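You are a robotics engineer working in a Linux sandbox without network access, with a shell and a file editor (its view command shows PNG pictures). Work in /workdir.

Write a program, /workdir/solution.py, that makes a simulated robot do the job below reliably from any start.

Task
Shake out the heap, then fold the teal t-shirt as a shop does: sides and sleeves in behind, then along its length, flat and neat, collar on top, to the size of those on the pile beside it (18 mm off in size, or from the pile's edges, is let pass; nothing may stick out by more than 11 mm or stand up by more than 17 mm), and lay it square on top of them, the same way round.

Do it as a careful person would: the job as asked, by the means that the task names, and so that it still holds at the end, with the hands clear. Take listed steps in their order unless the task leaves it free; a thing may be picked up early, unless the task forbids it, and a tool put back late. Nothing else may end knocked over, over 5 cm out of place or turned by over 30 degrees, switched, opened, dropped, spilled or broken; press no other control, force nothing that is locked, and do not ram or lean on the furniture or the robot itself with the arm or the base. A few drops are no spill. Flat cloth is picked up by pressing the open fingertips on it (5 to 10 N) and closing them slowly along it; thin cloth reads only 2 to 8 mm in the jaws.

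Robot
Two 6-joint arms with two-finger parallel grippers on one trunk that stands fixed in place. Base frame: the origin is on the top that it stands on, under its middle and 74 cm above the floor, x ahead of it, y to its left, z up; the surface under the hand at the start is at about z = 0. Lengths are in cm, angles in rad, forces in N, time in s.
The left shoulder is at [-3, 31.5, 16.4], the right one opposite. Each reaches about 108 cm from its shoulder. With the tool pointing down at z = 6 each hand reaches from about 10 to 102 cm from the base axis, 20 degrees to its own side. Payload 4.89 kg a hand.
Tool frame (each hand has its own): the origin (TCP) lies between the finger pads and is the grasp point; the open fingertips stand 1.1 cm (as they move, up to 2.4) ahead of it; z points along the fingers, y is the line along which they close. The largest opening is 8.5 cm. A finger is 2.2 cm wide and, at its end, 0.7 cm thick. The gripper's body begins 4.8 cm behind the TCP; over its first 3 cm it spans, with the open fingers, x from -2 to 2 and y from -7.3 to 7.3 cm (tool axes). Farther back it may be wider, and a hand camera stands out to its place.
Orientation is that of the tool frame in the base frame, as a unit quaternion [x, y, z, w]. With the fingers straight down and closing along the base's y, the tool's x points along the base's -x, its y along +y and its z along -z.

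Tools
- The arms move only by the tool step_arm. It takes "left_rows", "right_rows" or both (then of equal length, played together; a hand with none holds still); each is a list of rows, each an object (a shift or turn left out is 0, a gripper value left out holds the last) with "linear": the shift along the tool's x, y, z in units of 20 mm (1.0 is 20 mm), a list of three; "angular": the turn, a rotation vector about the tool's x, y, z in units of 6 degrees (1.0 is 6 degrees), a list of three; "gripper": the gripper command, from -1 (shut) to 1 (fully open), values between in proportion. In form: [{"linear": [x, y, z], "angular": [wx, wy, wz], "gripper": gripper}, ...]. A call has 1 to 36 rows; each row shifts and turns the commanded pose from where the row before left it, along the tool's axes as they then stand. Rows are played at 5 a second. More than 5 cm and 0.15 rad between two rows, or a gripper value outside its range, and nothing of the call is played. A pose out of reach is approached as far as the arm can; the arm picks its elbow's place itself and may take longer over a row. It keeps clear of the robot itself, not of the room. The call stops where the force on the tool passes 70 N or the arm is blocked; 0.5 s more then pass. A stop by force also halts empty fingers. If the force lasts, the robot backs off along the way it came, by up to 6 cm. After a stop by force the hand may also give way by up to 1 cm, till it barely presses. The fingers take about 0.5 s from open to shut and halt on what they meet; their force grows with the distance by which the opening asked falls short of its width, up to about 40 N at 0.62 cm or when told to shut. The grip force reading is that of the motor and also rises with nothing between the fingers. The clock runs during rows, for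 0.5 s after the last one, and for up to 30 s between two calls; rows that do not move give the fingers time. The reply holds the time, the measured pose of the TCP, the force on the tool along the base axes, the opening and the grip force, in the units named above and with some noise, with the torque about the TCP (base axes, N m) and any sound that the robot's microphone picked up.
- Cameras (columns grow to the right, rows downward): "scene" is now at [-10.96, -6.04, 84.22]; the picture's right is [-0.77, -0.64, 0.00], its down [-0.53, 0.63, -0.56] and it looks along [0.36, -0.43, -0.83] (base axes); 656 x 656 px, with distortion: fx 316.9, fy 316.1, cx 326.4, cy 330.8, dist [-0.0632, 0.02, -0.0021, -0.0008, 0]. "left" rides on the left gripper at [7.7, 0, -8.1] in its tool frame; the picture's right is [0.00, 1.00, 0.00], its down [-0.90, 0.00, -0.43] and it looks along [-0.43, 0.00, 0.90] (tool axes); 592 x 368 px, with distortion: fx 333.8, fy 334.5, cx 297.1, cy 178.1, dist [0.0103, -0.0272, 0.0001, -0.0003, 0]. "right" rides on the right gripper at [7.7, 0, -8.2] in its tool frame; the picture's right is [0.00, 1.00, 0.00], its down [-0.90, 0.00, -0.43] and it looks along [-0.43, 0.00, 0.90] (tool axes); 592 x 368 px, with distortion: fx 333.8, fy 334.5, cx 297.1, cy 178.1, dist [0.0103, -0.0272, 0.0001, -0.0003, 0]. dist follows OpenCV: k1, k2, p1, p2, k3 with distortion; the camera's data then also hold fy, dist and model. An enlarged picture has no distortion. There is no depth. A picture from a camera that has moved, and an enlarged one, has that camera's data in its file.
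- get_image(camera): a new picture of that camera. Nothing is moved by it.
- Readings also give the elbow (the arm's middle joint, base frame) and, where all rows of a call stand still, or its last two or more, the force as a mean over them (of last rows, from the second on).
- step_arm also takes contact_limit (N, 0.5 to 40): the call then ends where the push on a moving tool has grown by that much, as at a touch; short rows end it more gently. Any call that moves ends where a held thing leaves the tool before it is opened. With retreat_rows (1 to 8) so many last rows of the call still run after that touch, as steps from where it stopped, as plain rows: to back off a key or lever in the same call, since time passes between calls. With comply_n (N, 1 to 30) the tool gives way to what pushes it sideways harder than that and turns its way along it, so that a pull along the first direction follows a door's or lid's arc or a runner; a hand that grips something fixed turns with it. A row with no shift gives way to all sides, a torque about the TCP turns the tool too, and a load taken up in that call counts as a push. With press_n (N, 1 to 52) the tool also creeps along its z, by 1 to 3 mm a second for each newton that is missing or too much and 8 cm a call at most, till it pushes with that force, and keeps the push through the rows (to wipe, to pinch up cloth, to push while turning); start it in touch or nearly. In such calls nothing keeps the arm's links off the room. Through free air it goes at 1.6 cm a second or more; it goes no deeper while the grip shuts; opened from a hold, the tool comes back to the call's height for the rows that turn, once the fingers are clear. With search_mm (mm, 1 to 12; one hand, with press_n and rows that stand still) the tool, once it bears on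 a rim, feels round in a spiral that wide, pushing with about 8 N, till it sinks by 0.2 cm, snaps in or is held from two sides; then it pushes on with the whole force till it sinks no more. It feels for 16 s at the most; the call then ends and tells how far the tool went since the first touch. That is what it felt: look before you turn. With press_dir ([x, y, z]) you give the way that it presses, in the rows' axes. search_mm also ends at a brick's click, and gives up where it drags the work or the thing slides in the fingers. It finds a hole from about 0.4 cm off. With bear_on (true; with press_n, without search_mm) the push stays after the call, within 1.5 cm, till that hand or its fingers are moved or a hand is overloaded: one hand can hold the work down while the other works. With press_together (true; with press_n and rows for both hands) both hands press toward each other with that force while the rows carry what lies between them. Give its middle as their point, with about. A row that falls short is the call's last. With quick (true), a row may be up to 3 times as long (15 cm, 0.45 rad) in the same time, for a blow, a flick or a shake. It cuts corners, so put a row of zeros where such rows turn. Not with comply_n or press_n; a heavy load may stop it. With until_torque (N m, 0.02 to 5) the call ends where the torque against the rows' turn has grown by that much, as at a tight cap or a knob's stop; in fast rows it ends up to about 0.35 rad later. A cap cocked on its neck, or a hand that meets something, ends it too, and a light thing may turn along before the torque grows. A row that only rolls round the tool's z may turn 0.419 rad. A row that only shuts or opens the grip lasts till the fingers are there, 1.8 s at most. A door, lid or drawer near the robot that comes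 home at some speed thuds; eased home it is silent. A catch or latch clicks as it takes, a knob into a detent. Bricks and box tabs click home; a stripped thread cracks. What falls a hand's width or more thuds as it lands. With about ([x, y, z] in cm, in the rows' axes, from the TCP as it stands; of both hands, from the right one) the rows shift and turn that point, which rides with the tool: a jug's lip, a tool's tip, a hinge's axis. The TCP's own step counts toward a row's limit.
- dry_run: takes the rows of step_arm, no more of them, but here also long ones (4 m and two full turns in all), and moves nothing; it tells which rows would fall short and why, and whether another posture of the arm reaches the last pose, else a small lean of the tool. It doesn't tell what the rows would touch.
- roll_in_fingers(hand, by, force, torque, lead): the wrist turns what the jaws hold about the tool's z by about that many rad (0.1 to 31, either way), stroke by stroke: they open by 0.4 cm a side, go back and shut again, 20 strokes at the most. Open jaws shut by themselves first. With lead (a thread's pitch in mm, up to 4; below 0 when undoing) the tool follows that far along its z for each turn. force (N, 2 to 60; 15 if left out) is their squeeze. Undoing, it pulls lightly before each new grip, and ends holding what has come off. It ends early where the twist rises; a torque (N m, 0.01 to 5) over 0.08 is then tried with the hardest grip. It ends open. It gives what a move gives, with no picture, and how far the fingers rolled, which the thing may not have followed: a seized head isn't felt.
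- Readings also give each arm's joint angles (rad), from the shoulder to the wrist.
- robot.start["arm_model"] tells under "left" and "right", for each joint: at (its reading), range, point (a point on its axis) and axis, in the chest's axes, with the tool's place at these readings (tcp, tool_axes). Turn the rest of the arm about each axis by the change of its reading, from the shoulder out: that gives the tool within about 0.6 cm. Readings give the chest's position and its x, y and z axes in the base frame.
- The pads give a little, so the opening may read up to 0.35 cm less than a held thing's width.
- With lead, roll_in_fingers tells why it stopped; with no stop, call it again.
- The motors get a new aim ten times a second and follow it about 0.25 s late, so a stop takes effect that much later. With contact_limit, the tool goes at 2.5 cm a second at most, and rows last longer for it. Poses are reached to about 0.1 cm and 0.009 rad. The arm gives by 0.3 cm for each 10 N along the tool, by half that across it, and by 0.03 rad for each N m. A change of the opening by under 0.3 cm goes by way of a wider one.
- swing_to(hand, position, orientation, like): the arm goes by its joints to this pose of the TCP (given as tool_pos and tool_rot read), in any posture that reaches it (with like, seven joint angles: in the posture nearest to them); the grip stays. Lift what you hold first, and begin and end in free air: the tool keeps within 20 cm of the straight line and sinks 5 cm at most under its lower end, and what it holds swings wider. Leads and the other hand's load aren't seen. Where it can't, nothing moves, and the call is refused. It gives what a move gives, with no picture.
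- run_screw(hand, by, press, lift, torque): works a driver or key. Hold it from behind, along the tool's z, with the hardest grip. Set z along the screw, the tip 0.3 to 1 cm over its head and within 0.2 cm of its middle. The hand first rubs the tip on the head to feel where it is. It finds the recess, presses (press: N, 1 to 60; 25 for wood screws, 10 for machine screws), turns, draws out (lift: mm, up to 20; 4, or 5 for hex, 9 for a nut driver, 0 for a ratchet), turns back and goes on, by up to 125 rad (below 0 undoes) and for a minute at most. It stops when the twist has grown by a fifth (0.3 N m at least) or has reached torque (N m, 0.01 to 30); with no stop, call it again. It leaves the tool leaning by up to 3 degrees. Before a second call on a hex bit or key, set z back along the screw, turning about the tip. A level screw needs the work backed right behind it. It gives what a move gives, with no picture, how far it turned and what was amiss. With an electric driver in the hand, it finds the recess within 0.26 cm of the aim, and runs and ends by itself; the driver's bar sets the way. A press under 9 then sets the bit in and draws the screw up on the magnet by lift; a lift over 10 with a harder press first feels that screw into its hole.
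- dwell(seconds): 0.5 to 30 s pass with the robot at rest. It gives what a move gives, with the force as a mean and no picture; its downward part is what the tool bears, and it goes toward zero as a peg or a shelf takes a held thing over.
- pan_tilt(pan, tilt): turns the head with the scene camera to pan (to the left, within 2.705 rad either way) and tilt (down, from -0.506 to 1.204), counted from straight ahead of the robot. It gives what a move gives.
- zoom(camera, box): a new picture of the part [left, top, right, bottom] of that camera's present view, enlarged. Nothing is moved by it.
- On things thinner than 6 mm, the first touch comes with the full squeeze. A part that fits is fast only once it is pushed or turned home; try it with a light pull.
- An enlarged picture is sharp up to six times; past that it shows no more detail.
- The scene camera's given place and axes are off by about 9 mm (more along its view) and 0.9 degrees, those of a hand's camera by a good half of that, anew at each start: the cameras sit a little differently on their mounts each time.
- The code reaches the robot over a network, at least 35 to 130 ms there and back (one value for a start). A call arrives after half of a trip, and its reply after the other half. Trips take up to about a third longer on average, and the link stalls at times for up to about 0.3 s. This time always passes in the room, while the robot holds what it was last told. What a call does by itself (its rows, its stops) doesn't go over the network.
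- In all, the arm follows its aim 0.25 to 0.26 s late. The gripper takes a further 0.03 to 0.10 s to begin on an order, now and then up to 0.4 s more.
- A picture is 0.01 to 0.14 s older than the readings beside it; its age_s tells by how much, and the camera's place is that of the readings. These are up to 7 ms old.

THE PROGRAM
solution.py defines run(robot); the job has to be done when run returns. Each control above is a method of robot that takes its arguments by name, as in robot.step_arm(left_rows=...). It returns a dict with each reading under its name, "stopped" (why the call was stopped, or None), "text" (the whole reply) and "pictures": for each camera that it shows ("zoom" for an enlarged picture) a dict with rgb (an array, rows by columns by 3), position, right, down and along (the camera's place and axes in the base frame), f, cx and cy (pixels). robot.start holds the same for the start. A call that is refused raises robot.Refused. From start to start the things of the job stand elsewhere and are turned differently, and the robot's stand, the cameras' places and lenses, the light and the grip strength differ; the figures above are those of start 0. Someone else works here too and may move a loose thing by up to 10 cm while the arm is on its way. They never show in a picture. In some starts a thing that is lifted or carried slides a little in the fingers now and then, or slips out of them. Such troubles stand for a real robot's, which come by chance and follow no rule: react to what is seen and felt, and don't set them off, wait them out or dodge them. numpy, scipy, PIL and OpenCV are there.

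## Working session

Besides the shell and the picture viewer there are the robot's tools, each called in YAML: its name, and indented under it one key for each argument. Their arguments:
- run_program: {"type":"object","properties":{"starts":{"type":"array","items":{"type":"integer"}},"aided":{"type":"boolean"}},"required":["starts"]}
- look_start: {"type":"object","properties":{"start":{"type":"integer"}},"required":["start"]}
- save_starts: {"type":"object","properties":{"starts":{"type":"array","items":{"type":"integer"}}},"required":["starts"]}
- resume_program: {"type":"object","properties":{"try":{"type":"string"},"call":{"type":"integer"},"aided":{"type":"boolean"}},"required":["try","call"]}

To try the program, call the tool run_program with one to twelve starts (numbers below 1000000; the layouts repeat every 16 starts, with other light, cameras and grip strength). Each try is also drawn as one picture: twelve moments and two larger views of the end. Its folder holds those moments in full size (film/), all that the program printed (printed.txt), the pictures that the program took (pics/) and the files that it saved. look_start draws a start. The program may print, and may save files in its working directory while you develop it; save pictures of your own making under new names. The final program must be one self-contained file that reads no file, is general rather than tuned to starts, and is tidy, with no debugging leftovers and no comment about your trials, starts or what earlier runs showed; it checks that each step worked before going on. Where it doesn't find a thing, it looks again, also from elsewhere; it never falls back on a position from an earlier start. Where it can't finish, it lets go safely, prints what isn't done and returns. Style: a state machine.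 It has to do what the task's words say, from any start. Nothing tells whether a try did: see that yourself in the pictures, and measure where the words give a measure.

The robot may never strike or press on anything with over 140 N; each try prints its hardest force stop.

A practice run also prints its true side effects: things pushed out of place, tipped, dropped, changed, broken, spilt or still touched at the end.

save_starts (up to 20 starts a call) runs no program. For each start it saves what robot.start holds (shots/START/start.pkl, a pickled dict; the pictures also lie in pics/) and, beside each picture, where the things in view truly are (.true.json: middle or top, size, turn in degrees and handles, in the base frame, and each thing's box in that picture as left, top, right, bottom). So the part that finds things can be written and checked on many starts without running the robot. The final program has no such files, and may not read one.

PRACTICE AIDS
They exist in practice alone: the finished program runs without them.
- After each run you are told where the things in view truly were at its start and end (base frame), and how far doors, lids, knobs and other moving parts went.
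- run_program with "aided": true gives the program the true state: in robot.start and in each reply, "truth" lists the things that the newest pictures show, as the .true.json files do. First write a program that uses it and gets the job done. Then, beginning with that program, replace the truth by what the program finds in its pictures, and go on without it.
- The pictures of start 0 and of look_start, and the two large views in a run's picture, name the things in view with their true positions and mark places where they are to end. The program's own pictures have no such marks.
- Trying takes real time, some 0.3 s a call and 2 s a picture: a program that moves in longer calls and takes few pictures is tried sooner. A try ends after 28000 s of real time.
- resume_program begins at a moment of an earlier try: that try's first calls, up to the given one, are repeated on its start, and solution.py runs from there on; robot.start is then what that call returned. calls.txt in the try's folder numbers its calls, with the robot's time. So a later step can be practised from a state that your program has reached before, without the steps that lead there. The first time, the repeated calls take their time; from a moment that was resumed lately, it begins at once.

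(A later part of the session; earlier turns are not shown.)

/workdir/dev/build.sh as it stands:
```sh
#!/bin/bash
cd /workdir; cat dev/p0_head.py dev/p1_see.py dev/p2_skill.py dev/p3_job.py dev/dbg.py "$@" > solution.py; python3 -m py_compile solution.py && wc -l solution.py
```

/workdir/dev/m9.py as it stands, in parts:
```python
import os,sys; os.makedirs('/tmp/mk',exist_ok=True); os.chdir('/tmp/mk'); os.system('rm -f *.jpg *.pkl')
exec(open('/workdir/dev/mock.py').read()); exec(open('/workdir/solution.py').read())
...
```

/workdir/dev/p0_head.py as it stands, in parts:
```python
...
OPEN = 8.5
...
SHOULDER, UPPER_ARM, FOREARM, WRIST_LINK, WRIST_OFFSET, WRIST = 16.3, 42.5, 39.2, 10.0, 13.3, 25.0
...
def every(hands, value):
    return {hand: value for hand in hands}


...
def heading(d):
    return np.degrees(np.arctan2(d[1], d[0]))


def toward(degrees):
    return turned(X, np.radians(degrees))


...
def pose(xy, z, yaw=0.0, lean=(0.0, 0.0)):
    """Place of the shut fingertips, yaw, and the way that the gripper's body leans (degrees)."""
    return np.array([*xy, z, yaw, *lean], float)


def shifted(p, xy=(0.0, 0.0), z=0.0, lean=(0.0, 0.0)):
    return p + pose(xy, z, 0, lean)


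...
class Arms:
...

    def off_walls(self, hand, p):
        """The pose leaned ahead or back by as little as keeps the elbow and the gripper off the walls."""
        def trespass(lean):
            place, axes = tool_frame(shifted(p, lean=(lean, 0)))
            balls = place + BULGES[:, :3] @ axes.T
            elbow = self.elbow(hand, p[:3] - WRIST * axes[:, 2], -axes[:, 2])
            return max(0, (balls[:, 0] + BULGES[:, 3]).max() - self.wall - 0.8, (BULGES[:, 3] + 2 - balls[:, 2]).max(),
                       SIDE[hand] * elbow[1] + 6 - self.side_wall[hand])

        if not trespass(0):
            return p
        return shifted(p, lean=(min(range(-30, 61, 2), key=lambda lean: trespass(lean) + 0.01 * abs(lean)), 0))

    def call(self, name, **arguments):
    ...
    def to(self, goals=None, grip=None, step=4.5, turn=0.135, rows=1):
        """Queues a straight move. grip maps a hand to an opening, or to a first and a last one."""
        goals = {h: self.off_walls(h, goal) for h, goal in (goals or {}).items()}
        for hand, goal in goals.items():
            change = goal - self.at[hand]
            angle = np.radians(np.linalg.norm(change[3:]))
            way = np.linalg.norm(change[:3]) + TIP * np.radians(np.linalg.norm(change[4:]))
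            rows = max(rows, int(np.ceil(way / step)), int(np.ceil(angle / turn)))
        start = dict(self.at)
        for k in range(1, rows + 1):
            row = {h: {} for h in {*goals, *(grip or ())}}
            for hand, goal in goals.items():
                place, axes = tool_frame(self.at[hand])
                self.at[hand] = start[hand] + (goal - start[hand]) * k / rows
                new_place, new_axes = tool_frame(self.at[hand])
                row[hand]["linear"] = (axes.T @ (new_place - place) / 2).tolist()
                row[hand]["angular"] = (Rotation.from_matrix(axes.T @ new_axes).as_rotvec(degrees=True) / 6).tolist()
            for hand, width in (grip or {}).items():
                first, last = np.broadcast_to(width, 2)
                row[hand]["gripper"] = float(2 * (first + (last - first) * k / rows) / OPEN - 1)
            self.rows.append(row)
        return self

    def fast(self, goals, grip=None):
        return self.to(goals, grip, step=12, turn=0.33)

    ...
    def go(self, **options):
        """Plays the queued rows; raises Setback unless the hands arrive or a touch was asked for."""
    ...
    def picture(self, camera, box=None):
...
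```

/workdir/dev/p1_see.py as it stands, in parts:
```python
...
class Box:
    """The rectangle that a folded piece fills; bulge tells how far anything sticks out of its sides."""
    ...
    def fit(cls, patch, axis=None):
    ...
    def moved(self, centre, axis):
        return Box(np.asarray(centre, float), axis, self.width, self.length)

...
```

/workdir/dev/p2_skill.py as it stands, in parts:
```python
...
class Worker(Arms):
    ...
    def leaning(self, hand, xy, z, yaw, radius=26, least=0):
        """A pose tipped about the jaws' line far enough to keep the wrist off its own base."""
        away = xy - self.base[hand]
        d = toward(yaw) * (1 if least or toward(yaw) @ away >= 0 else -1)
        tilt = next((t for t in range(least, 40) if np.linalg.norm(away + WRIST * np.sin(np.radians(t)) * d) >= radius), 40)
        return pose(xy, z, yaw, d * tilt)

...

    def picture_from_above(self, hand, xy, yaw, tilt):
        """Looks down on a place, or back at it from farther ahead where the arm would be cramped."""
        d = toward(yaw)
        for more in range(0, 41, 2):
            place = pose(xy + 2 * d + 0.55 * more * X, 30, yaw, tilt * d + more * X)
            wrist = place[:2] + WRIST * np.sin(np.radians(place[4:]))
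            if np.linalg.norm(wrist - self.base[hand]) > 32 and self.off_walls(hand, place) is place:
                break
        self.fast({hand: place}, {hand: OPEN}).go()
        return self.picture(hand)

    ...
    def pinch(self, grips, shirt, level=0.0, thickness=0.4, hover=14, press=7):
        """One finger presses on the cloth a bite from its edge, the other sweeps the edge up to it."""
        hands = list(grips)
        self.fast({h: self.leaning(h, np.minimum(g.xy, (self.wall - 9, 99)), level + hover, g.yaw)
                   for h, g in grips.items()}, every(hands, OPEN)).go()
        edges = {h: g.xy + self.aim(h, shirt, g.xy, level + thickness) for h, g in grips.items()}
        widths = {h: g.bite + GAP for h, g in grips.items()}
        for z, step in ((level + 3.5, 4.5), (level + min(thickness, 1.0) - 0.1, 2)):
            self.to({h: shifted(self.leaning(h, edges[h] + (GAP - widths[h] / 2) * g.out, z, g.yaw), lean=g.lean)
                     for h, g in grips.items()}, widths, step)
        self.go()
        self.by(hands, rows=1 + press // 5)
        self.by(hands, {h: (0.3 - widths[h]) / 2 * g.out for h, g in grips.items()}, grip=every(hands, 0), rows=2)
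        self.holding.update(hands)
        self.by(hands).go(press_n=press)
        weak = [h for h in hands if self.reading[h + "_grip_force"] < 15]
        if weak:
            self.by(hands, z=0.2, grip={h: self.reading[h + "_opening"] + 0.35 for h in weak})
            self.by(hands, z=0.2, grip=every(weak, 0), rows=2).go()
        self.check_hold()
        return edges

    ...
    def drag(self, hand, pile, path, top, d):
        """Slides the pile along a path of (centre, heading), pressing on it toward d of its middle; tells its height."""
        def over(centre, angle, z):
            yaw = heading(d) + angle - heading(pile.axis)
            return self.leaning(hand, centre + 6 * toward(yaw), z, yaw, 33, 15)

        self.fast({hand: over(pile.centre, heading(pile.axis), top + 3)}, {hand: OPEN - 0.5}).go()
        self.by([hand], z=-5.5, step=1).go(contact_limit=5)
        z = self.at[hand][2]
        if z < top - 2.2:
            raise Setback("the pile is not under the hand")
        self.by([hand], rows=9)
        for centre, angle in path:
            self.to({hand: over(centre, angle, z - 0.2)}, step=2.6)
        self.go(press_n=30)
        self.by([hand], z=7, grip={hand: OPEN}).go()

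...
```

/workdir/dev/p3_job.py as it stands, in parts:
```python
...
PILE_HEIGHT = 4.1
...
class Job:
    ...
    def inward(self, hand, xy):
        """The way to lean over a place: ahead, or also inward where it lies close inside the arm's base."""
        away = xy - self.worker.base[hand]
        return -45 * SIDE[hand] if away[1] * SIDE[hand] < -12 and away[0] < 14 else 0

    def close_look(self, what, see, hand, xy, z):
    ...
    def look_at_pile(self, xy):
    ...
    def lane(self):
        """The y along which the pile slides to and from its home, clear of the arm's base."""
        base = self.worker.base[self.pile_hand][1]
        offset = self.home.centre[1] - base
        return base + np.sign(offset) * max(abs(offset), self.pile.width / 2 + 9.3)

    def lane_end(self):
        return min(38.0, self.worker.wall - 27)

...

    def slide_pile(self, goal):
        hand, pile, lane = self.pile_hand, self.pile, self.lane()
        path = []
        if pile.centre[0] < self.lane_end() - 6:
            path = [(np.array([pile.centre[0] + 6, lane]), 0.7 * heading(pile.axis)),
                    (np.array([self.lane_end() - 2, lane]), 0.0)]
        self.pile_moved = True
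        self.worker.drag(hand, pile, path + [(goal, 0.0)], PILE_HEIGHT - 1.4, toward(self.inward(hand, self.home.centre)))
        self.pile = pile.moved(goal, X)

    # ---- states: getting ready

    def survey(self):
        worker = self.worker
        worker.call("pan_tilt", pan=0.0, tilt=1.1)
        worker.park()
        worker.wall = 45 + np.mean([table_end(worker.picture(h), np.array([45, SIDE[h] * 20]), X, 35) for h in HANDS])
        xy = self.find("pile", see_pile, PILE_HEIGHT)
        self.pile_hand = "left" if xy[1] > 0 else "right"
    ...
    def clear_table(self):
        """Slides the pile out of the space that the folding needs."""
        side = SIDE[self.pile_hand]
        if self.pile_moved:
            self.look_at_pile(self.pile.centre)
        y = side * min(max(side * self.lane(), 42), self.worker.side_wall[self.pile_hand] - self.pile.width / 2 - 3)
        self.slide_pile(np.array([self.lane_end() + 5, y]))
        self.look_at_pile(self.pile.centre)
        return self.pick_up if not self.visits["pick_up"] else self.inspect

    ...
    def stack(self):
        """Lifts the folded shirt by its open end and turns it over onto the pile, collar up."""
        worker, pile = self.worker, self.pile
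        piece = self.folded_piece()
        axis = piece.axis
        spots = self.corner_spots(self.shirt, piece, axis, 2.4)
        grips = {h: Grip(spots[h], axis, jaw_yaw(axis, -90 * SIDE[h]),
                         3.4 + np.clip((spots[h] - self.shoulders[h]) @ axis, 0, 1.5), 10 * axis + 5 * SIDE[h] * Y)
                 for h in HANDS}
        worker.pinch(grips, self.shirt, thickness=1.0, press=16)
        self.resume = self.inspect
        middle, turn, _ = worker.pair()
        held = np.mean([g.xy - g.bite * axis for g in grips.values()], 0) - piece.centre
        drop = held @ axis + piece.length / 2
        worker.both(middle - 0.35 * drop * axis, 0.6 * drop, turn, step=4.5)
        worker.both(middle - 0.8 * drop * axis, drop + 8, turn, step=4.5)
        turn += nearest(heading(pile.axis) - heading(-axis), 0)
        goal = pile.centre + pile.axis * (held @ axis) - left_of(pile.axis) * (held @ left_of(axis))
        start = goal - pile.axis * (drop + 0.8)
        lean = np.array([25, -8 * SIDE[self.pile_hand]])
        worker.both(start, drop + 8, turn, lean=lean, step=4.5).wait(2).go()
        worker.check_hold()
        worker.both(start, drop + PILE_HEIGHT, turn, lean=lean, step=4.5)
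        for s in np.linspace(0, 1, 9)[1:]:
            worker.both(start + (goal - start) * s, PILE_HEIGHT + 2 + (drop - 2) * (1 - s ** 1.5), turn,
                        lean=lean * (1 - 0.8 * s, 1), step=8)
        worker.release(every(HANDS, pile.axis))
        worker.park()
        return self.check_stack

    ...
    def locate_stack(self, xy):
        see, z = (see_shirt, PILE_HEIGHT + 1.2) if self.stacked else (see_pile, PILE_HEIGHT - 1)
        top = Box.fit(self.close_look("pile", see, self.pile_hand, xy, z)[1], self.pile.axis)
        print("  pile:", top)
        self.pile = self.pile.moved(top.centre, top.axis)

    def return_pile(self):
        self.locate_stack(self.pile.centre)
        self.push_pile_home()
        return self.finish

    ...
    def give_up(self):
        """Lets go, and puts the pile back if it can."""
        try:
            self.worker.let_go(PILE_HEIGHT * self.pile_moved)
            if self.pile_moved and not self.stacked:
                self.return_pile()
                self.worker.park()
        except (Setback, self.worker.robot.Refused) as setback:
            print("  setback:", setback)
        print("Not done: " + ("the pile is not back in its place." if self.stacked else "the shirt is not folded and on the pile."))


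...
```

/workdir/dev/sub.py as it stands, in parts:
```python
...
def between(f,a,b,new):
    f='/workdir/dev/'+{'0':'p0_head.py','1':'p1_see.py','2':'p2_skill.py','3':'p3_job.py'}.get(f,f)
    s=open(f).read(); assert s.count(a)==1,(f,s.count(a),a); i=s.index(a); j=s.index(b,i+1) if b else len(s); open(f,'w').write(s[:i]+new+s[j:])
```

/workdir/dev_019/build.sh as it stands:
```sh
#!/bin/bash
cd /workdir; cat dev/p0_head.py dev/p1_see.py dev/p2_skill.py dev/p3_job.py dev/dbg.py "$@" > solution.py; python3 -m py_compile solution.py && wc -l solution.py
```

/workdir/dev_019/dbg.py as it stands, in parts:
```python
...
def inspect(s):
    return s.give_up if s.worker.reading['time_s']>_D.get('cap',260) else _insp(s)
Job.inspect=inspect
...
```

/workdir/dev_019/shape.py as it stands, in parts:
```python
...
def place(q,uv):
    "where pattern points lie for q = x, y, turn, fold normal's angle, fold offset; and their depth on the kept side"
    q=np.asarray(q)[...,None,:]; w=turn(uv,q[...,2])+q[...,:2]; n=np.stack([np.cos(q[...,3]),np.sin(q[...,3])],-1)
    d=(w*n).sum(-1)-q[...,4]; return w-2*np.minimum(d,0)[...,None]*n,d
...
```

```bash
cd /workdir; python3 - <<'E'
import sys; sys.path.insert(0,'dev'); from sub import *
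sub('m9.py',"os.makedirs('/tmp/mk',exist_ok=True); os.chdir('/tmp/mk')","os.makedirs('/tmp/mk'+sys.argv[1],exist_ok=True); os.chdir('/tmp/mk'+sys.argv[1])")
between('3','''    def slide_pile''','''    # ---- states: getting''','''    def slide_pile(self, goal):
        hand, pile = self.pile_hand, self.pile
        mouth = np.array([self.lane_end() - 2, self.lane()])
        path = []
        if pile.centre[0] < mouth[0] - 4:
            path += [(np.array([pile.centre[0] + 6, mouth[1]]), 0.7 * heading(pile.axis)), (mouth, 0.0)]
        if goal[0] < mouth[0] - 4:
            path += [(mouth, 0.0), (np.array([goal[0] + 6, mouth[1]]), 0.0)]
        self.pile_moved = True
        self.worker.drag(hand, pile, path + [(goal, 0.0)], PILE_HEIGHT - 1.4, toward(self.inward(hand, self.home.centre)))
        self.pile = pile.moved(goal, X)

''')
sub('3','''                self.return_pile()
''','''                self.look_at_pile(self.pile.centre)
                self.slide_pile(self.home.centre)
''')
sub('3','''        see, z = (see_shirt, PILE_HEIGHT + 1.2) if self.stacked else (see_pile, PILE_HEIGHT - 1)
        top = Box.fit(self.close_look("pile", see, self.pile_hand, xy, z)[1], self.pile.axis)
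''','''        top = Box.fit(self.close_look("pile", see_shirt, self.pile_hand, xy, PILE_HEIGHT + 1.2)[1], self.pile.axis)
''')
E
dev/build.sh; python3 dev/m9.py b >/dev/null 2>&1; grep -B12 "not under" /tmp/mkb/log.txt | cut -c1-170 | head -40
```

```text
1343 solution.py
  - spread cuff width 50.64 front False
XX lay_ahead left rad -0.9 [16. 28. 40.]
#57 release<rel t 83.8 r11 | 52.0 28.2 1.2 F 0.4 -0.2 -0.8 o0.4 g25 | 52.0 -22.5 1.2 F 0.5 0.3 -0.5 o0.4 g25
#58 release<rel t 86.1 r11 | 52.0 31.7 9.2 F 0.4 -0.2 -0.8 o3.0 g25 | 52.0 -26.0 9.2 F 0.5 0.3 -0.5 o3.0 g25
#59 park<lay_ahead t 87.6 r11 | 46.0 20.0 42.0 F 0.4 -0.2 -0.8 o8.5 g25 | 46.0 -20.0 42.0 F 0.5 0.3 -0.5 o8.5 g25
>> 88 s: inspect
   pic 019_inspect_s #60
>>   misfit flat 1.76, folded once 0.01
#61 pinch<take_pair t 89.5 r13 | 15.9 19.6 14.0 F 0.4 -0.2 -0.8 o8.5 g25 | 14.2 -11.3 14.0 F 0.5 0.3 -0.5 o8.5 g25
   pic 020_aim_l #62
  - aim left [-0.2  0.2] 0.08
   pic 021_aim_r #63
>>   setback: the shirt is not under the hand
--
  - spread cuff width 50.30 front True
XX lay_ahead left rad -0.9 [16. 28. 43.]
#76 release<rel t 108.6 r17 | 52.0 28.0 1.2 F 0.4 -0.2 -0.8 o0.4 g25 | 52.0 -22.3 1.2 F 0.5 0.3 -0.5 o0.4 g25
#77 release<rel t 110.9 r17 | 52.0 31.5 9.2 F 0.4 -0.2 -0.8 o3.0 g25 | 52.0 -25.8 9.2 F 0.5 0.3 -0.5 o3.0 g25
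#78 park<lay_ahead t 112.4 r18 | 46.0 20.0 42.0 F 0.4 -0.2 -0.8 o8.5 g25 | 46.0 -20.0 42.0 F 0.5 0.3 -0.5 o8.5 g25
>> 112 s: inspect
   pic 026_inspect_s #79
>>   misfit flat 1.76, folded once 0.01
#80 pinch<take_pair t 114.3 r19 | 15.9 19.6 14.0 F 0.4 -0.2 -0.8 o8.5 g25 | 14.2 -11.3 14.0 F 0.5 0.3 -0.5 o8.5 g25
   pic 027_aim_l #81
  - aim left [-0.2  0.2] 0.07
   pic 028_aim_r #82
>>   setback: the shirt is not under the hand
```

```bash
cd /workdir; python3 - <<'E'
import sys; sys.path.insert(0,'dev'); from sub import *
between('2','''    def picture_from_above''','''    def aim''','''    def with_room(self, hand, place, radius):
        """The pose swung ahead about the point below it, by as little as gives the wrist and the elbow room."""
        for more in range(0, 41, 2):
            swung = shifted(place, place[2] * np.radians(more) * X, lean=(more, 0))
            wrist = swung[:2] + WRIST * np.sin(np.radians(swung[4:]))
            if np.linalg.norm(wrist - self.base[hand]) > radius and self.off_walls(hand, swung)[4] <= swung[4]:
                break
        return swung

    def picture_from_above(self, hand, xy, yaw, tilt):
        d = toward(yaw)
        self.fast({hand: self.with_room(hand, pose(xy + 2 * d, 30, yaw, tilt * d), 32)}, {hand: OPEN}).go()
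        return self.picture(hand)

''')
sub('2','''        self.fast({h: self.leaning(h, np.minimum(g.xy, (self.wall - 9, 99)), level + hover, g.yaw)
                   for h, g in grips.items()}, every(hands, OPEN)).go()''','''        self.fast({h: self.with_room(h, self.leaning(h, np.minimum(g.xy, (self.wall - 9, 99)), level + hover, g.yaw), 24)
                   for h, g in grips.items()}, every(hands, OPEN)).go()''')
E
dev/build.sh; for c in b d; do (python3 dev/m9.py $c > /tmp/m$c.txt 2>&1) & done; wait; for c in b d; do echo == $c; grep -E "XX|setback|Error|Done|done|pile:" /tmp/m$c.txt | cut -c1-150 | head -50; done
```

```text
1346 solution.py
== b
XX survey right side -7.9 [ 44. -49.  39.]
>>   pile: 21.1 x 23.8 at (-2.0, -21.9) heading 20, bulge 0.0
XX slide_pile right side -1.1 [  9. -18.  16.]
>>   pile: 21.0 x 23.7 at (40.0, -38.2) heading 0, bulge 0.0
XX inspect right side -0.0 [ 24. -13.   9.]
XX spread right side -0.4 [ 25. -13.  18.]
XX lay_ahead left rad -0.9 [16. 28. 40.]
XX inspect right side -0.4 [ 17. -11.   9.]
XX spread right side -1.6 [ 24. -12.  27.]
XX fold_second_side right side -0.0 [ 21. -12.  10.]
XX fold_second_side right side -1.5 [ 25. -17.  20.]
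XX fold_length right side -0.0 [14. -9.  6.]
XX fold_length right side -2.1 [ 8. -9.  8.]
>>   pile: 21.0 x 23.7 at (40.0, -38.2) heading 0, bulge 0.0
>>   pile: 21.0 x 23.8 at (35.0, -24.3) heading -0, bulge 0.1
XX stack right side -4.0 [13. -9. 10.]
XX stack right side -1.8 [16. -9.  9.]
>>   on the pile: 21.2 x 24.3 at (35.0, -24.3) heading -0, bulge 0.1
>>   pile: 21.0 x 24.3 at (-1.0, -21.0) heading 0, bulge 0.1
>> Done: the folded shirt lies on the pile, and the pile is in its place.
== d
>>   pile: 21.1 x 23.8 at (23.0, -64.0) heading -6, bulge 0.0
>>   pile: 21.1 x 23.8 at (23.0, -64.0) heading -6, bulge 0.0
>>   pile: 20.9 x 23.8 at (38.0, -24.4) heading 0, bulge 0.0
>>   on the pile: 21.1 x 24.3 at (38.0, -24.3) heading 0, bulge 0.0
>>   pile: 21.0 x 24.3 at (38.0, -64.0) heading -0, bulge 0.0
>>   pile: 21.1 x 24.1 at (23.9, -64.7) heading -0, bulge 0.0
>> Done: the folded shirt lies on the pile, and the pile is in its place.
```

```bash
cd /workdir; python3 - <<'E'
import sys; sys.path.insert(0,'dev'); from sub import *
sub('0','''    def off_walls(self, hand, p):
        """The pose leaned ahead or back by as little as keeps the elbow and the gripper off the walls."""''','''    def wall_lean(self, hand, p):
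        """The least lean ahead (or back) that must be added to a pose to keep the elbow and the gripper off the walls."""''')
sub('0','''        if not trespass(0):
            return p
        return shifted(p, lean=(min(range(-30, 61, 2), key=lambda lean: trespass(lean) + 0.01 * abs(lean)), 0))
''','''        return min(range(-30, 61, 2), key=lambda lean: trespass(lean) + 0.01 * abs(lean)) if trespass(0) else 0
''')
sub('0','goals = {h: self.off_walls(h, goal) for','goals = {h: shifted(goal, lean=(self.wall_lean(h, goal), 0)) for')
sub('0','''        start = dict(self.at)
''','''        start, lean = dict(self.at), every(goals, 0)
''')
sub('0','''                self.at[hand] = start[hand] + (goal - start[hand]) * k / rows
''','''                between = start[hand] + (goal - start[hand]) * k / rows
                lean[hand] += np.clip(self.wall_lean(hand, between) - lean[hand], -5, 5)
                self.at[hand] = shifted(between, lean=(lean[hand], 0))
''')
sub('2','self.off_walls(hand, swung)[4] <= swung[4]','self.wall_lean(hand, swung) <= 0')
sub('2','self.to({hand: over(centre, angle, z - 0.2)}, step=2.6)','self.to({hand: over(centre, angle, z - 0.2)}, step=2.6, turn=0.06)')
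sub('dbg.py',"_D.get('cap',260)","_D.get('cap',300)")
E
dev/build.sh; for c in b a; do (python3 dev/m9.py $c > /tmp/m$c.txt 2>&1) & done; wait; for c in b a; do echo == $c; grep -E "XX|setback|Error|Done|done" /tmp/m$c.txt | cut -c1-150 | head -50; done
```

```text
1346 solution.py
== b
XX survey right side -7.9 [ 44. -49.  39.]
XX lay_ahead left rad -0.9 [16. 28. 40.]
XX inspect right side -0.2 [ 15. -11.   6.]
XX fold_length right side -0.0 [14. -9.  6.]
XX fold_length right side -1.1 [ 8. -9.  6.]
XX stack right side -2.8 [12. -9.  8.]
XX stack right side -0.9 [17. -9.  9.]
>> Done: the folded shirt lies on the pile, and the pile is in its place.
== a
>> Done: the folded shirt lies on the pile, and the pile is in its place.
```

```bash
cd /workdir; python3 - <<'E'
import sys; sys.path.insert(0,'dev'); from sub import *
sub('3','0.6 * drop, turn, step=4.5)','0.6 * drop, turn, step=2.8)')
E
dev/build.sh
```

```text
1346 solution.py
```

run_program:
  starts: [16,19,21,22,26,28]
  aided: true

```text
start 16: the program ran to its end; ended at 189 s after 117 calls; force stops 0; side effects: none; picture: runs/020_start16/film.png
truly, at the start (base frame, cm): teal t-shirt middle [39.0, -39.5, 3.5]; folded orange t-shirt middle [20.7, -65.1, 3.1], turned -93.0 degrees; folded grey t-shirt middle [21.6, -66.2, 1.0], turned -95.0 degrees
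truly, at the end (base frame, cm): teal t-shirt middle [32.6, 21.9, 2.6]
0 s: survey
  table ends at x 73.2 and y -92.8
  pile: 20.6 x 23.6 at (21.4, -65.6) heading -1, bulge 0.3
8 s: pick_up
20 s: shake_out
28 s: take_far_corner
35 s: shake_out
42 s: take_far_corner
48 s: spread
64 s: inspect
  misfit flat 0.90, folded once 0.27
70 s: spread
86 s: inspect
  misfit flat 1.85, folded once 0.13
94 s: spread
  setback: a hand did not get where it was sent
104 s: recover
  setback: a hand did not get where it was sent
105 s: recover
110 s: inspect
110 s: pick_up
121 s: shake_out
130 s: take_far_corner
137 s: shake_out
144 s: take_far_corner
150 s: spread
166 s: inspect
  misfit flat 2.72, folded once 0.13
173 s: spread
  setback: a hand did not get where it was sent
184 s: recover
  setback: a hand did not get where it was sent
184 s: recover
  setback: stopped in row 4 (left hand): the arm was blocked (arm near the other arm); the commanded pose is now the measured one
186 s: recover
  setback: a hand did not get where it was sent
187 s: give_up
  setback: a hand did not get where it was sent
Not done: the shirt is not folded and on the pile.

start 19: the program ran to its end; ended at 211 s after 117 calls; force stops 1, the hardest at 76 N; side effects: none; picture: runs/020_start19/film.png
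truly, at the start (base frame, cm): teal t-shirt middle [33.9, -27.8, 3.5]; folded orange t-shirt middle [23.4, -63.7, 3.1], turned -96.0 degrees; folded grey t-shirt middle [24.3, -65.1, 1.0], turned -98.0 degrees
truly, at the end (base frame, cm): teal t-shirt middle [34.4, -1.4, 1.4]
0 s: survey
  table ends at x 72.4 and y -81.0
  pile: 20.7 x 23.5 at (23.4, -62.6) heading -5, bulge 0.2
7 s: pick_up
18 s: shake_out
26 s: take_far_corner
32 s: shake_out
40 s: take_far_corner
46 s: spread
61 s: inspect
  misfit flat 2.88, folded once 0.34
67 s: spread
86 s: inspect
  misfit flat 2.31, folded once 0.34
93 s: spread
  setback: stopped in row 19 (left hand): the force on the tool passed its limit at 76 N (the readings are from after the stop); the commanded pose is now the measured one
107 s: recover
116 s: inspect
  misfit flat 3.10, folded once 0.69
  setback: the left hand holds nothing
124 s: recover
133 s: inspect
  misfit flat 3.11, folded once 0.69
  setback: the left hand holds nothing
141 s: recover
149 s: inspect
  misfit flat 3.24, folded once 0.67
  setback: the left hand holds nothing
157 s: recover
166 s: inspect
  misfit flat 3.11, folded once 0.69
173 s: shake_out
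181 s: take_far_corner
  setback: the left hand holds nothing
186 s: recover
195 s: inspect
  misfit flat 3.96, folded once 0.73
  setback: the left hand holds nothing
202 s: give_up
Not done: the shirt is not folded and on the pile.

start 21: the program ran to its end; ended at 353 s after 215 calls; force stops 0; side effects: none; picture: runs/020_start21/film.png
truly, at the start (base frame, cm): teal t-shirt middle [32.1, -26.9, 3.5]
truly, at the end (base frame, cm): teal t-shirt middle [48.1, 2.1, 0.6]
0 s: survey
  table ends at x 67.6 and y -81.0
  pile: 20.3 x 22.9 at (19.3, -60.4) heading 7, bulge 0.3
8 s: pick_up
20 s: shake_out
28 s: take_far_corner
35 s: shake_out
43 s: take_far_corner
48 s: spread
62 s: inspect
  misfit flat 2.76, folded once 0.14
  setback: the left hand holds nothing
69 s: recover
73 s: inspect
  misfit flat 2.92, folded once 0.20
80 s: spread
103 s: inspect
  misfit flat 2.07, folded once 0.09
110 s: spread
127 s: inspect
  misfit flat 0.19, folded once 0.05
127 s: fold_first_side
  first fold -0.5 from its line, slope -0.044, bulge 0.2
144 s: fold_second_side
  strip: 21.9 x 49.9 at (39.3, -0.7) heading -179, bulge 0.4
159 s: fold_length
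  folded shirt: 22.9 x 25.5 at (27.6, -0.9) heading -178, bulge 0.2
  setback: the folded shirt is not neat
172 s: recover
175 s: inspect
  misfit flat 3.29, folded once 1.31
182 s: shake_out
191 s: take_far_corner
195 s: spread
210 s: inspect
  misfit flat 3.31, folded once 0.44
  setback: stopped in row 7 (left hand): the arm was blocked (arm near the other arm); the commanded pose is now the measured one
214 s: recover
218 s: inspect
  misfit flat 3.32, folded once 0.44
225 s: spread
242 s: inspect
  misfit flat 2.65, folded once 1.07
248 s: shake_out
256 s: take_far_corner
260 s: spread
276 s: inspect
  misfit flat 1.92, folded once 0.25
282 s: spread
  setback: a hand did not get where it was sent
293 s: recover
300 s: inspect
300 s: pick_up
308 s: shake_out
316 s: take_far_corner
322 s: shake_out
330 s: take_far_corner
334 s: spread
349 s: inspect
349 s: give_up
Not done: the shirt is not folded and on the pile.

start 22: the program ran to its end; ended at 305 s after 179 calls; force stops 0; side effects: none; picture: runs/020_start22/film.png
truly, at the start (base frame, cm): teal t-shirt middle [29.1, -25.7, 3.5]; folded orange t-shirt middle [13.1, -64.0, 3.1], turned -88.0 degrees; folded grey t-shirt middle [14.0, -64.7, 1.0], turned -91.0 degrees
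truly, at the end (base frame, cm): teal t-shirt middle [38.0, -2.1, 0.3]
0 s: survey
  table ends at x 72.0 and y -80.2
  pile: 20.5 x 23.1 at (12.4, -64.4) heading 1, bulge 0.2
8 s: pick_up
20 s: shake_out
27 s: take_far_corner
34 s: shake_out
42 s: take_far_corner
46 s: spread
61 s: inspect
  misfit flat 3.41, folded once 0.35
68 s: spread
85 s: inspect
  misfit flat 0.84, folded once 0.38
92 s: spread
110 s: inspect
  misfit flat 0.89, folded once 0.35
117 s: spread
135 s: inspect
  misfit flat 2.20, folded once 0.11
141 s: spread
159 s: inspect
  misfit flat 0.02, folded once 0.02
159 s: fold_first_side
  first fold -0.2 from its line, slope -0.001, bulge 0.1
176 s: fold_second_side
  strip: 20.9 x 49.4 at (38.1, -1.1) heading -177, bulge 1.8
  setback: the sides are not folded cleanly
190 s: recover
194 s: inspect
  misfit flat 3.25, folded once 0.41
202 s: spread
219 s: inspect
  misfit flat 1.83, folded once 0.11
225 s: shake_out
232 s: take_far_corner
237 s: spread
252 s: inspect
  misfit flat 2.98, folded once 0.12
258 s: spread
275 s: inspect
  misfit flat 1.02, folded once 0.32
283 s: spread
301 s: inspect
301 s: give_up
Not done: the shirt is not folded and on the pile.

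start 26: the program ran to its end; ended at 321 s after 191 calls; force stops 1, the hardest at 78 N; side effects: none; picture: runs/020_start26/film.png
truly, at the start (base frame, cm): teal t-shirt middle [26.3, 2.7, 3.5]
truly, at the end (base frame, cm): teal t-shirt middle [30.6, 0.7, 1.1]
0 s: survey
  table ends at x 63.0 and y -51.2
  pile: 17.4 x 26.7 at (-1.0, -19.6) heading -24, bulge 4.7
10 s: clear_table
  pile: 21.3 x 23.3 at (5.1, -21.9) heading 18, bulge 1.0
21 s: pick_up
33 s: shake_out
44 s: clear_table
  pile: 21.1 x 23.1 at (5.1, -21.9) heading 17, bulge 0.4
  pile: 20.4 x 23.4 at (38.2, -36.2) heading -4, bulge 0.3
58 s: inspect
58 s: pick_up
  setback: a hand did not get where it was sent
64 s: recover
68 s: inspect
68 s: pick_up
78 s: shake_out
87 s: take_far_corner
94 s: shake_out
  setback: a hand did not get where it was sent
99 s: recover
104 s: inspect
104 s: pick_up
113 s: shake_out
121 s: take_far_corner
129 s: shake_out
136 s: take_far_corner
141 s: spread
157 s: inspect
  misfit flat 1.27, folded once 0.10
  setback: stopped in row 6 (right hand): the arm was blocked (forearm on something outside); the commanded pose is now the measured one
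164 s: recover
168 s: inspect
  misfit flat 1.28, folded once 0.09
175 s: spread
192 s: inspect
  misfit flat 0.66, folded once 0.28
200 s: shake_out
208 s: take_far_corner
213 s: spread
229 s: inspect
  misfit flat 2.86, folded once 0.12
236 s: spread
252 s: inspect
  misfit flat 2.30, folded once 0.08
260 s: spread
277 s: inspect
  misfit flat 0.60, folded once 0.23
285 s: spread
303 s: inspect
303 s: give_up
  pile: 20.4 x 23.4 at (37.9, -36.7) heading -6, bulge 0.3
Not done: the shirt is not folded and on the pile.

start 28: the program ran to its end; ended at 304 s after 188 calls; force stops 0; side effects: none; picture: runs/020_start28/film.png
truly, at the start (base frame, cm): teal t-shirt middle [37.2, -46.7, 3.5]
truly, at the end (base frame, cm): teal t-shirt middle [42.7, -2.5, 0.6]
0 s: survey
  table ends at x 72.6 and y -99.8
  pile: 20.5 x 23.4 at (11.3, -76.1) heading -3, bulge 0.3
8 s: pick_up
20 s: shake_out
28 s: take_far_corner
34 s: shake_out
42 s: take_far_corner
46 s: spread
63 s: inspect
  misfit flat 2.51, folded once 0.06
70 s: spread
85 s: inspect
  misfit flat 2.10, folded once 0.08
92 s: spread
109 s: inspect
  misfit flat 0.03, folded once 0.02
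109 s: fold_first_side
  first fold 0.1 from its line, slope 0.007, bulge 0.2
125 s: fold_second_side
  strip: 22.1 x 49.6 at (37.7, 1.3) heading -176, bulge 0.8
140 s: fold_length
  folded shirt: 23.0 x 25.6 at (23.9, -0.6) heading 180, bulge 0.3
  setback: the folded shirt is not neat
154 s: recover
159 s: inspect
  misfit flat 3.76, folded once 1.35
166 s: shake_out
174 s: take_far_corner
178 s: spread
194 s: inspect
  misfit flat 1.53, folded once 0.13
200 s: spread
217 s: inspect
  misfit flat 1.97, folded once 0.12
224 s: spread
241 s: inspect
  misfit flat 0.17, folded once 0.05
241 s: fold_first_side
  first fold 0.2 from its line, slope 0.006, bulge 0.4
258 s: fold_second_side
  strip: 22.6 x 49.1 at (37.0, 1.7) heading -176, bulge 0.4
  setback: the sides are not folded cleanly
272 s: recover
276 s: inspect
  misfit flat 3.04, folded once 0.34
282 s: spread
300 s: inspect
300 s: give_up
Not done: the shirt is not folded and on the pile.
```

```bash
cd /workdir; for s in 16 19 21 22 26 28; do echo $s $(grep -oE "t [0-9.]+ r[0-9]+" runs/020_start$s/log.txt | tail -1) $(stat -c %y runs/020_start$s/calls.txt | cut -c12-19); done; for s in 16 19 21 26; do echo "=== $s"; grep -B5 -E "setback: (a hand|stopped)" runs/020_start$s/log.txt | grep -vE "^   pic|^>> [0-9]" | cut -c1-260 | head -24; done
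```

```text
16 t 188.8 r1743 00:00:00
19 t 210.8 r1708 00:00:00
21 t 352.5 r2765 00:00:00
22 t 304.5 r2508 00:00:00
26 t 321.4 r2367 00:00:00
28 t 304.5 r2433 00:00:00
=== 16
#64 shake<spread t 102.0 r921 | 36.0 15.9 57.1 F -0.4 -0.9 -1.1 o0.13 g30 | 35.7 -16.2 56.8 F -0.4 0.5 -0.1 o0.27 g30
  - spread hem width 33.27 front True
#66 release<lay_across t 104.5 r952 | 52.6 21.8 50.5 F -0.8 0.3 1.0 o0.13 g30 | 19.3 20.7 50.4 F 1.1 0.1 -0.4 o0.22 g30
    ! right hand out of reach, approached as far as the arm can: row 8 (row 8: the arm would meet the other arm; short by 0.9 cm and 0.035 rad)
>>   setback: a hand did not get where it was sent
#67 let_go<recover t 105.3 r961 | 52.4 21.8 42.5 F -2.1 -0.4 0.9 o0.13 g30 | 19.5 20.7 49.6 F 2.1 -0.3 0.3 o0.22 g30
    ! right hand out of reach, approached as far as the arm can: row 1 (row 1: the arm would meet the other arm; short by 6.9 cm and 0.07 rad)
>>   setback: a hand did not get where it was sent
--
#111 shake<spread t 180.2 r1670 | 35.8 16.9 57.5 F 0.9 -1.7 -0.7 o0.24 g29 | 37.1 -17.0 56.8 F 0.3 2.6 -0.9 o0.23 g30
  - spread hem width 33.30 front True
#113 release<lay_across t 183.6 r1701 | 52.4 22.1 50.5 F -1.1 -0.6 -0.3 o0.24 g30 | 19.2 20.8 50.5 F 0.5 0.2 -1.4 o0.23 g30
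    ! right hand out of reach, approached as far as the arm can: row 8 (row 8: the arm would meet the other arm; short by 1.2 cm and 0.035 rad)
>>   setback: a hand did not get where it was sent
#114 let_go<recover t 184.4 r1707 | 52.4 22.1 49.6 F -1.5 -0.3 -0.8 o0.24 g29 | 19.5 20.8 49.4 F 1.4 0.4 -1.2 o0.23 g30
    ! left hand out of reach, approached as far as the arm can: row 1 (row 1: the arm would meet the other arm; short by 6.7 cm and 0.07 rad)
    ! right hand out of reach, approached as far as the arm can: row 1 (row 1: the arm would meet the other arm; short by 6.5 cm and 0.07 rad)
>>   setback: a hand did not get where it was sent
#115 let_go<recover t 186.0 r1732 | 52.4 22.1 49.6 F 0.8 -0.5 0.4 o4.05 g0 | 19.4 20.8 49.4 F -0.4 0.2 0.3 o4.04 g0
    ! left hand out of reach, approached as far as the arm can: row 4 (row 4: the arm would meet the other arm; short by 1.6 cm and 0.0 rad)
    ! stops so far: 1
    ! stopped in row 4 (left hand): the arm was blocked (arm near the other arm); the commanded pose is now the measured one
>>   setback: stopped in row 4 (left hand): the arm was blocked (arm near the other arm); the commanded pose is now the measured one
#116 let_go<recover t 187.4 r1742 | 52.4 22.1 50.0 F 0.4 -0.7 0.2 o4.05 g0 | 19.5 20.8 52.4 F 0.5 0.6 0.1 o4.04 g0
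=== 19
  - spread side width 39.05 front False
#66 release<lay_ahead t 106.9 r1191 | 47.7 19.7 13.3 F 0.2 -0.7 -0.5 o0.0 g0 | 44.6 -19.5 12.8 F 0.0 -0.2 0.1 o0.33 g43
    ! stops so far: 1, the hardest at 76 N
    ! stopped in row 19 (left hand): the force on the tool passed its limit at 76 N (the readings are from after the stop); the commanded pose is now the measured one
>>   setback: stopped in row 19 (left hand): the force on the tool passed its limit at 76 N (the readings are from after the stop); the commanded pose is now the measured one
=== 21
#133 pinch<take_pair t 213.9 r1779 | 39.9 15.1 20.3 F 0.0 -0.1 0.1 o8.54 g0 | 40.6 3.7 20.7 F -1.2 -0.4 0.1 o8.51 g0
    ! left hand out of reach, approached as far as the arm can: row 7 (row 7: the arm would meet the other arm; short by 3.3 cm and 0.157 rad)
    ! right hand out of reach, approached as far as the arm can: row 7 (row 7: the arm would meet the other arm; short by 5.2 cm and 0.262 rad)
    ! stops so far: 1
    ! stopped in row 7 (left hand): the arm was blocked (arm near the other arm); the commanded pose is now the measured one
>>   setback: stopped in row 7 (left hand): the arm was blocked (arm near the other arm); the commanded pose is now the measured one
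--
  - spread hem width 31.95 front True
#178 release<lay_across t 292.9 r2312 | 51.9 21.9 50.4 F -1.3 0.2 0.2 o0.25 g39 | 20.3 20.3 50.3 F 1.1 0.0 -1.0 o0.26 g39
    ! right hand out of reach, approached as far as the arm can: row 8 (row 8: the arm would meet the other arm; short by 1.7 cm and 0.07 rad)
    ! stops so far: 1
>>   setback: a hand did not get where it was sent
=== 26
#46 picture_from_above<close_look t 62.5 r288 | 34.4 10.5 29.9 F 0.2 -0.3 -0.3 o8.49 g0
    ! stops so far: 1, the hardest at 78 N
#48 pinch<take_one t 64.2 r291 | 29.7 -5.4 18.5 F 0.4 0.5 0.0 o8.53 g0
    ! stops so far: 1, the hardest at 78 N
>>   setback: a hand did not get where it was sent
--
#68 release<take_far_corner t 93.9 r512 | 36.1 -21.0 10.1 F 0.1 -0.7 -0.6 o3.04 g0
    ! stops so far: 1, the hardest at 78 N
#69 shake<shake_out t 98.7 r566 | 38.3 -2.8 72.5 F -0.3 0.6 -0.5 o0.28 g31 | 49.9 -30.9 28.7 F -0.1 -0.2 -0.1 o3.04 g0
    ! stops so far: 1, the hardest at 78 N
>>   setback: a hand did not get where it was sent
--
  - aim right [ 0.6 -0.2] 0.09
#109 pinch<take_pair t 163.7 r1224 | 17.3 14.4 0.1 F 0.6 -0.1 2.2 o3.59 g0 | 18.0 -16.4 0.7 F 0.4 -0.5 -0.1 o3.62 g0
    ! the right forearm leant on something, up to 26 N
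    ! stops so far: 2, the hardest at 78 N
    ! stopped in row 6 (right hand): the arm was blocked (forearm on something outside); the commanded pose is now the measured one
>>   setback: stopped in row 6 (right hand): the arm was blocked (forearm on something outside); the commanded pose is now the measured one
```

```bash
cd /workdir; for s in 21 22 28; do grep -E "flat \[|first fold|strip|folded shirt:|excess|second " runs/020_start$s/log.txt | cut -c1-200; grep -A60 "fold_first_side" runs/020_start$s/log.txt | grep -E "pic.*overview" | tr -d '\n'; echo; done
```

```text
  - flat [38.47 -1.58] [-1.   -0.04] sides [17.52 17.38 17.38 17.55 17.41 17.48] hem [24.21 24.36] shoulders [24.05 23.45] sleeves [22.32 25.88]
  - excess 1.05
>>   first fold -0.5 from its line, slope -0.044, bulge 0.2
  - excess 0.64
  - second 10.86 [11.33, -0.026, 0.361] [10.578, 0.021, 0.168]
>>   strip: 21.9 x 49.9 at (39.3, -0.7) heading -179, bulge 0.4
>>   folded shirt: 22.9 x 25.5 at (27.6, -0.9) heading -178, bulge 0.2
   pic 029_overview_s #86   pic 030_overview_s #90   pic 033_overview_s #97   pic 034_overview_s #101   pic 037_overview_s #110   pic 040_overview_s #120
  - flat [37.15 -1.59] [-1.   -0.06] sides [17.5  17.49 17.51 17.45 17.44 17.66] hem [24.34 24.3 ] shoulders [23.41 23.24] sleeves [26.68 26.73]
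  - excess 0.44
>>   first fold -0.2 from its line, slope -0.001, bulge 0.1
  - excess 1.08
  - second 10.93 [10.81, -0.005, 1.194] [10.126, -0.002, 0.156]
>>   strip: 20.9 x 49.4 at (38.1, -1.1) heading -177, bulge 1.8
   pic 034_overview_s #102   pic 035_overview_s #106   pic 038_overview_s #113   pic 039_overview_s #117   pic 046_overview_s #140
  - flat [36.6   0.82] [-1.   -0.04] sides [17.52 17.6  17.55 17.8  17.71 17.57] hem [24.07 24.33] shoulders [23.7  23.05] sleeves [27.02 26.54]
  - excess 0.34
>>   first fold 0.1 from its line, slope 0.007, bulge 0.2
  - excess 0.18
  - second 10.93 [11.589, -0.033, 0.559] [10.48, -0.003, 0.202]
>>   strip: 22.1 x 49.6 at (37.7, 1.3) heading -176, bulge 0.8
>>   folded shirt: 23.0 x 25.6 at (23.9, -0.6) heading 180, bulge 0.3
  - flat [36.34  1.44] [-1.   -0.04] sides [17.67 17.42 17.38 17.38 17.17 17.21] hem [24.2  23.97] shoulders [22.88 23.84] sleeves [25.72 22.84]
  - excess 0.62
>>   first fold 0.2 from its line, slope 0.006, bulge 0.4
  - excess 0.85
  - second 10.93 [11.723, -0.04, 0.258] [10.852, 0.007, 0.333]
>>   strip: 22.6 x 49.1 at (37.0, 1.7) heading -176, bulge 0.4
   pic 026_overview_s #77   pic 027_overview_s #81   pic 030_overview_s #88   pic 031_overview_s #92   pic 034_overview_s #101   pic 037_overview_s #111   pic 051_overview_s #156   pic 052_overview_s #160   pic 055_overview_s #167   pic 056_overview_s #171
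```

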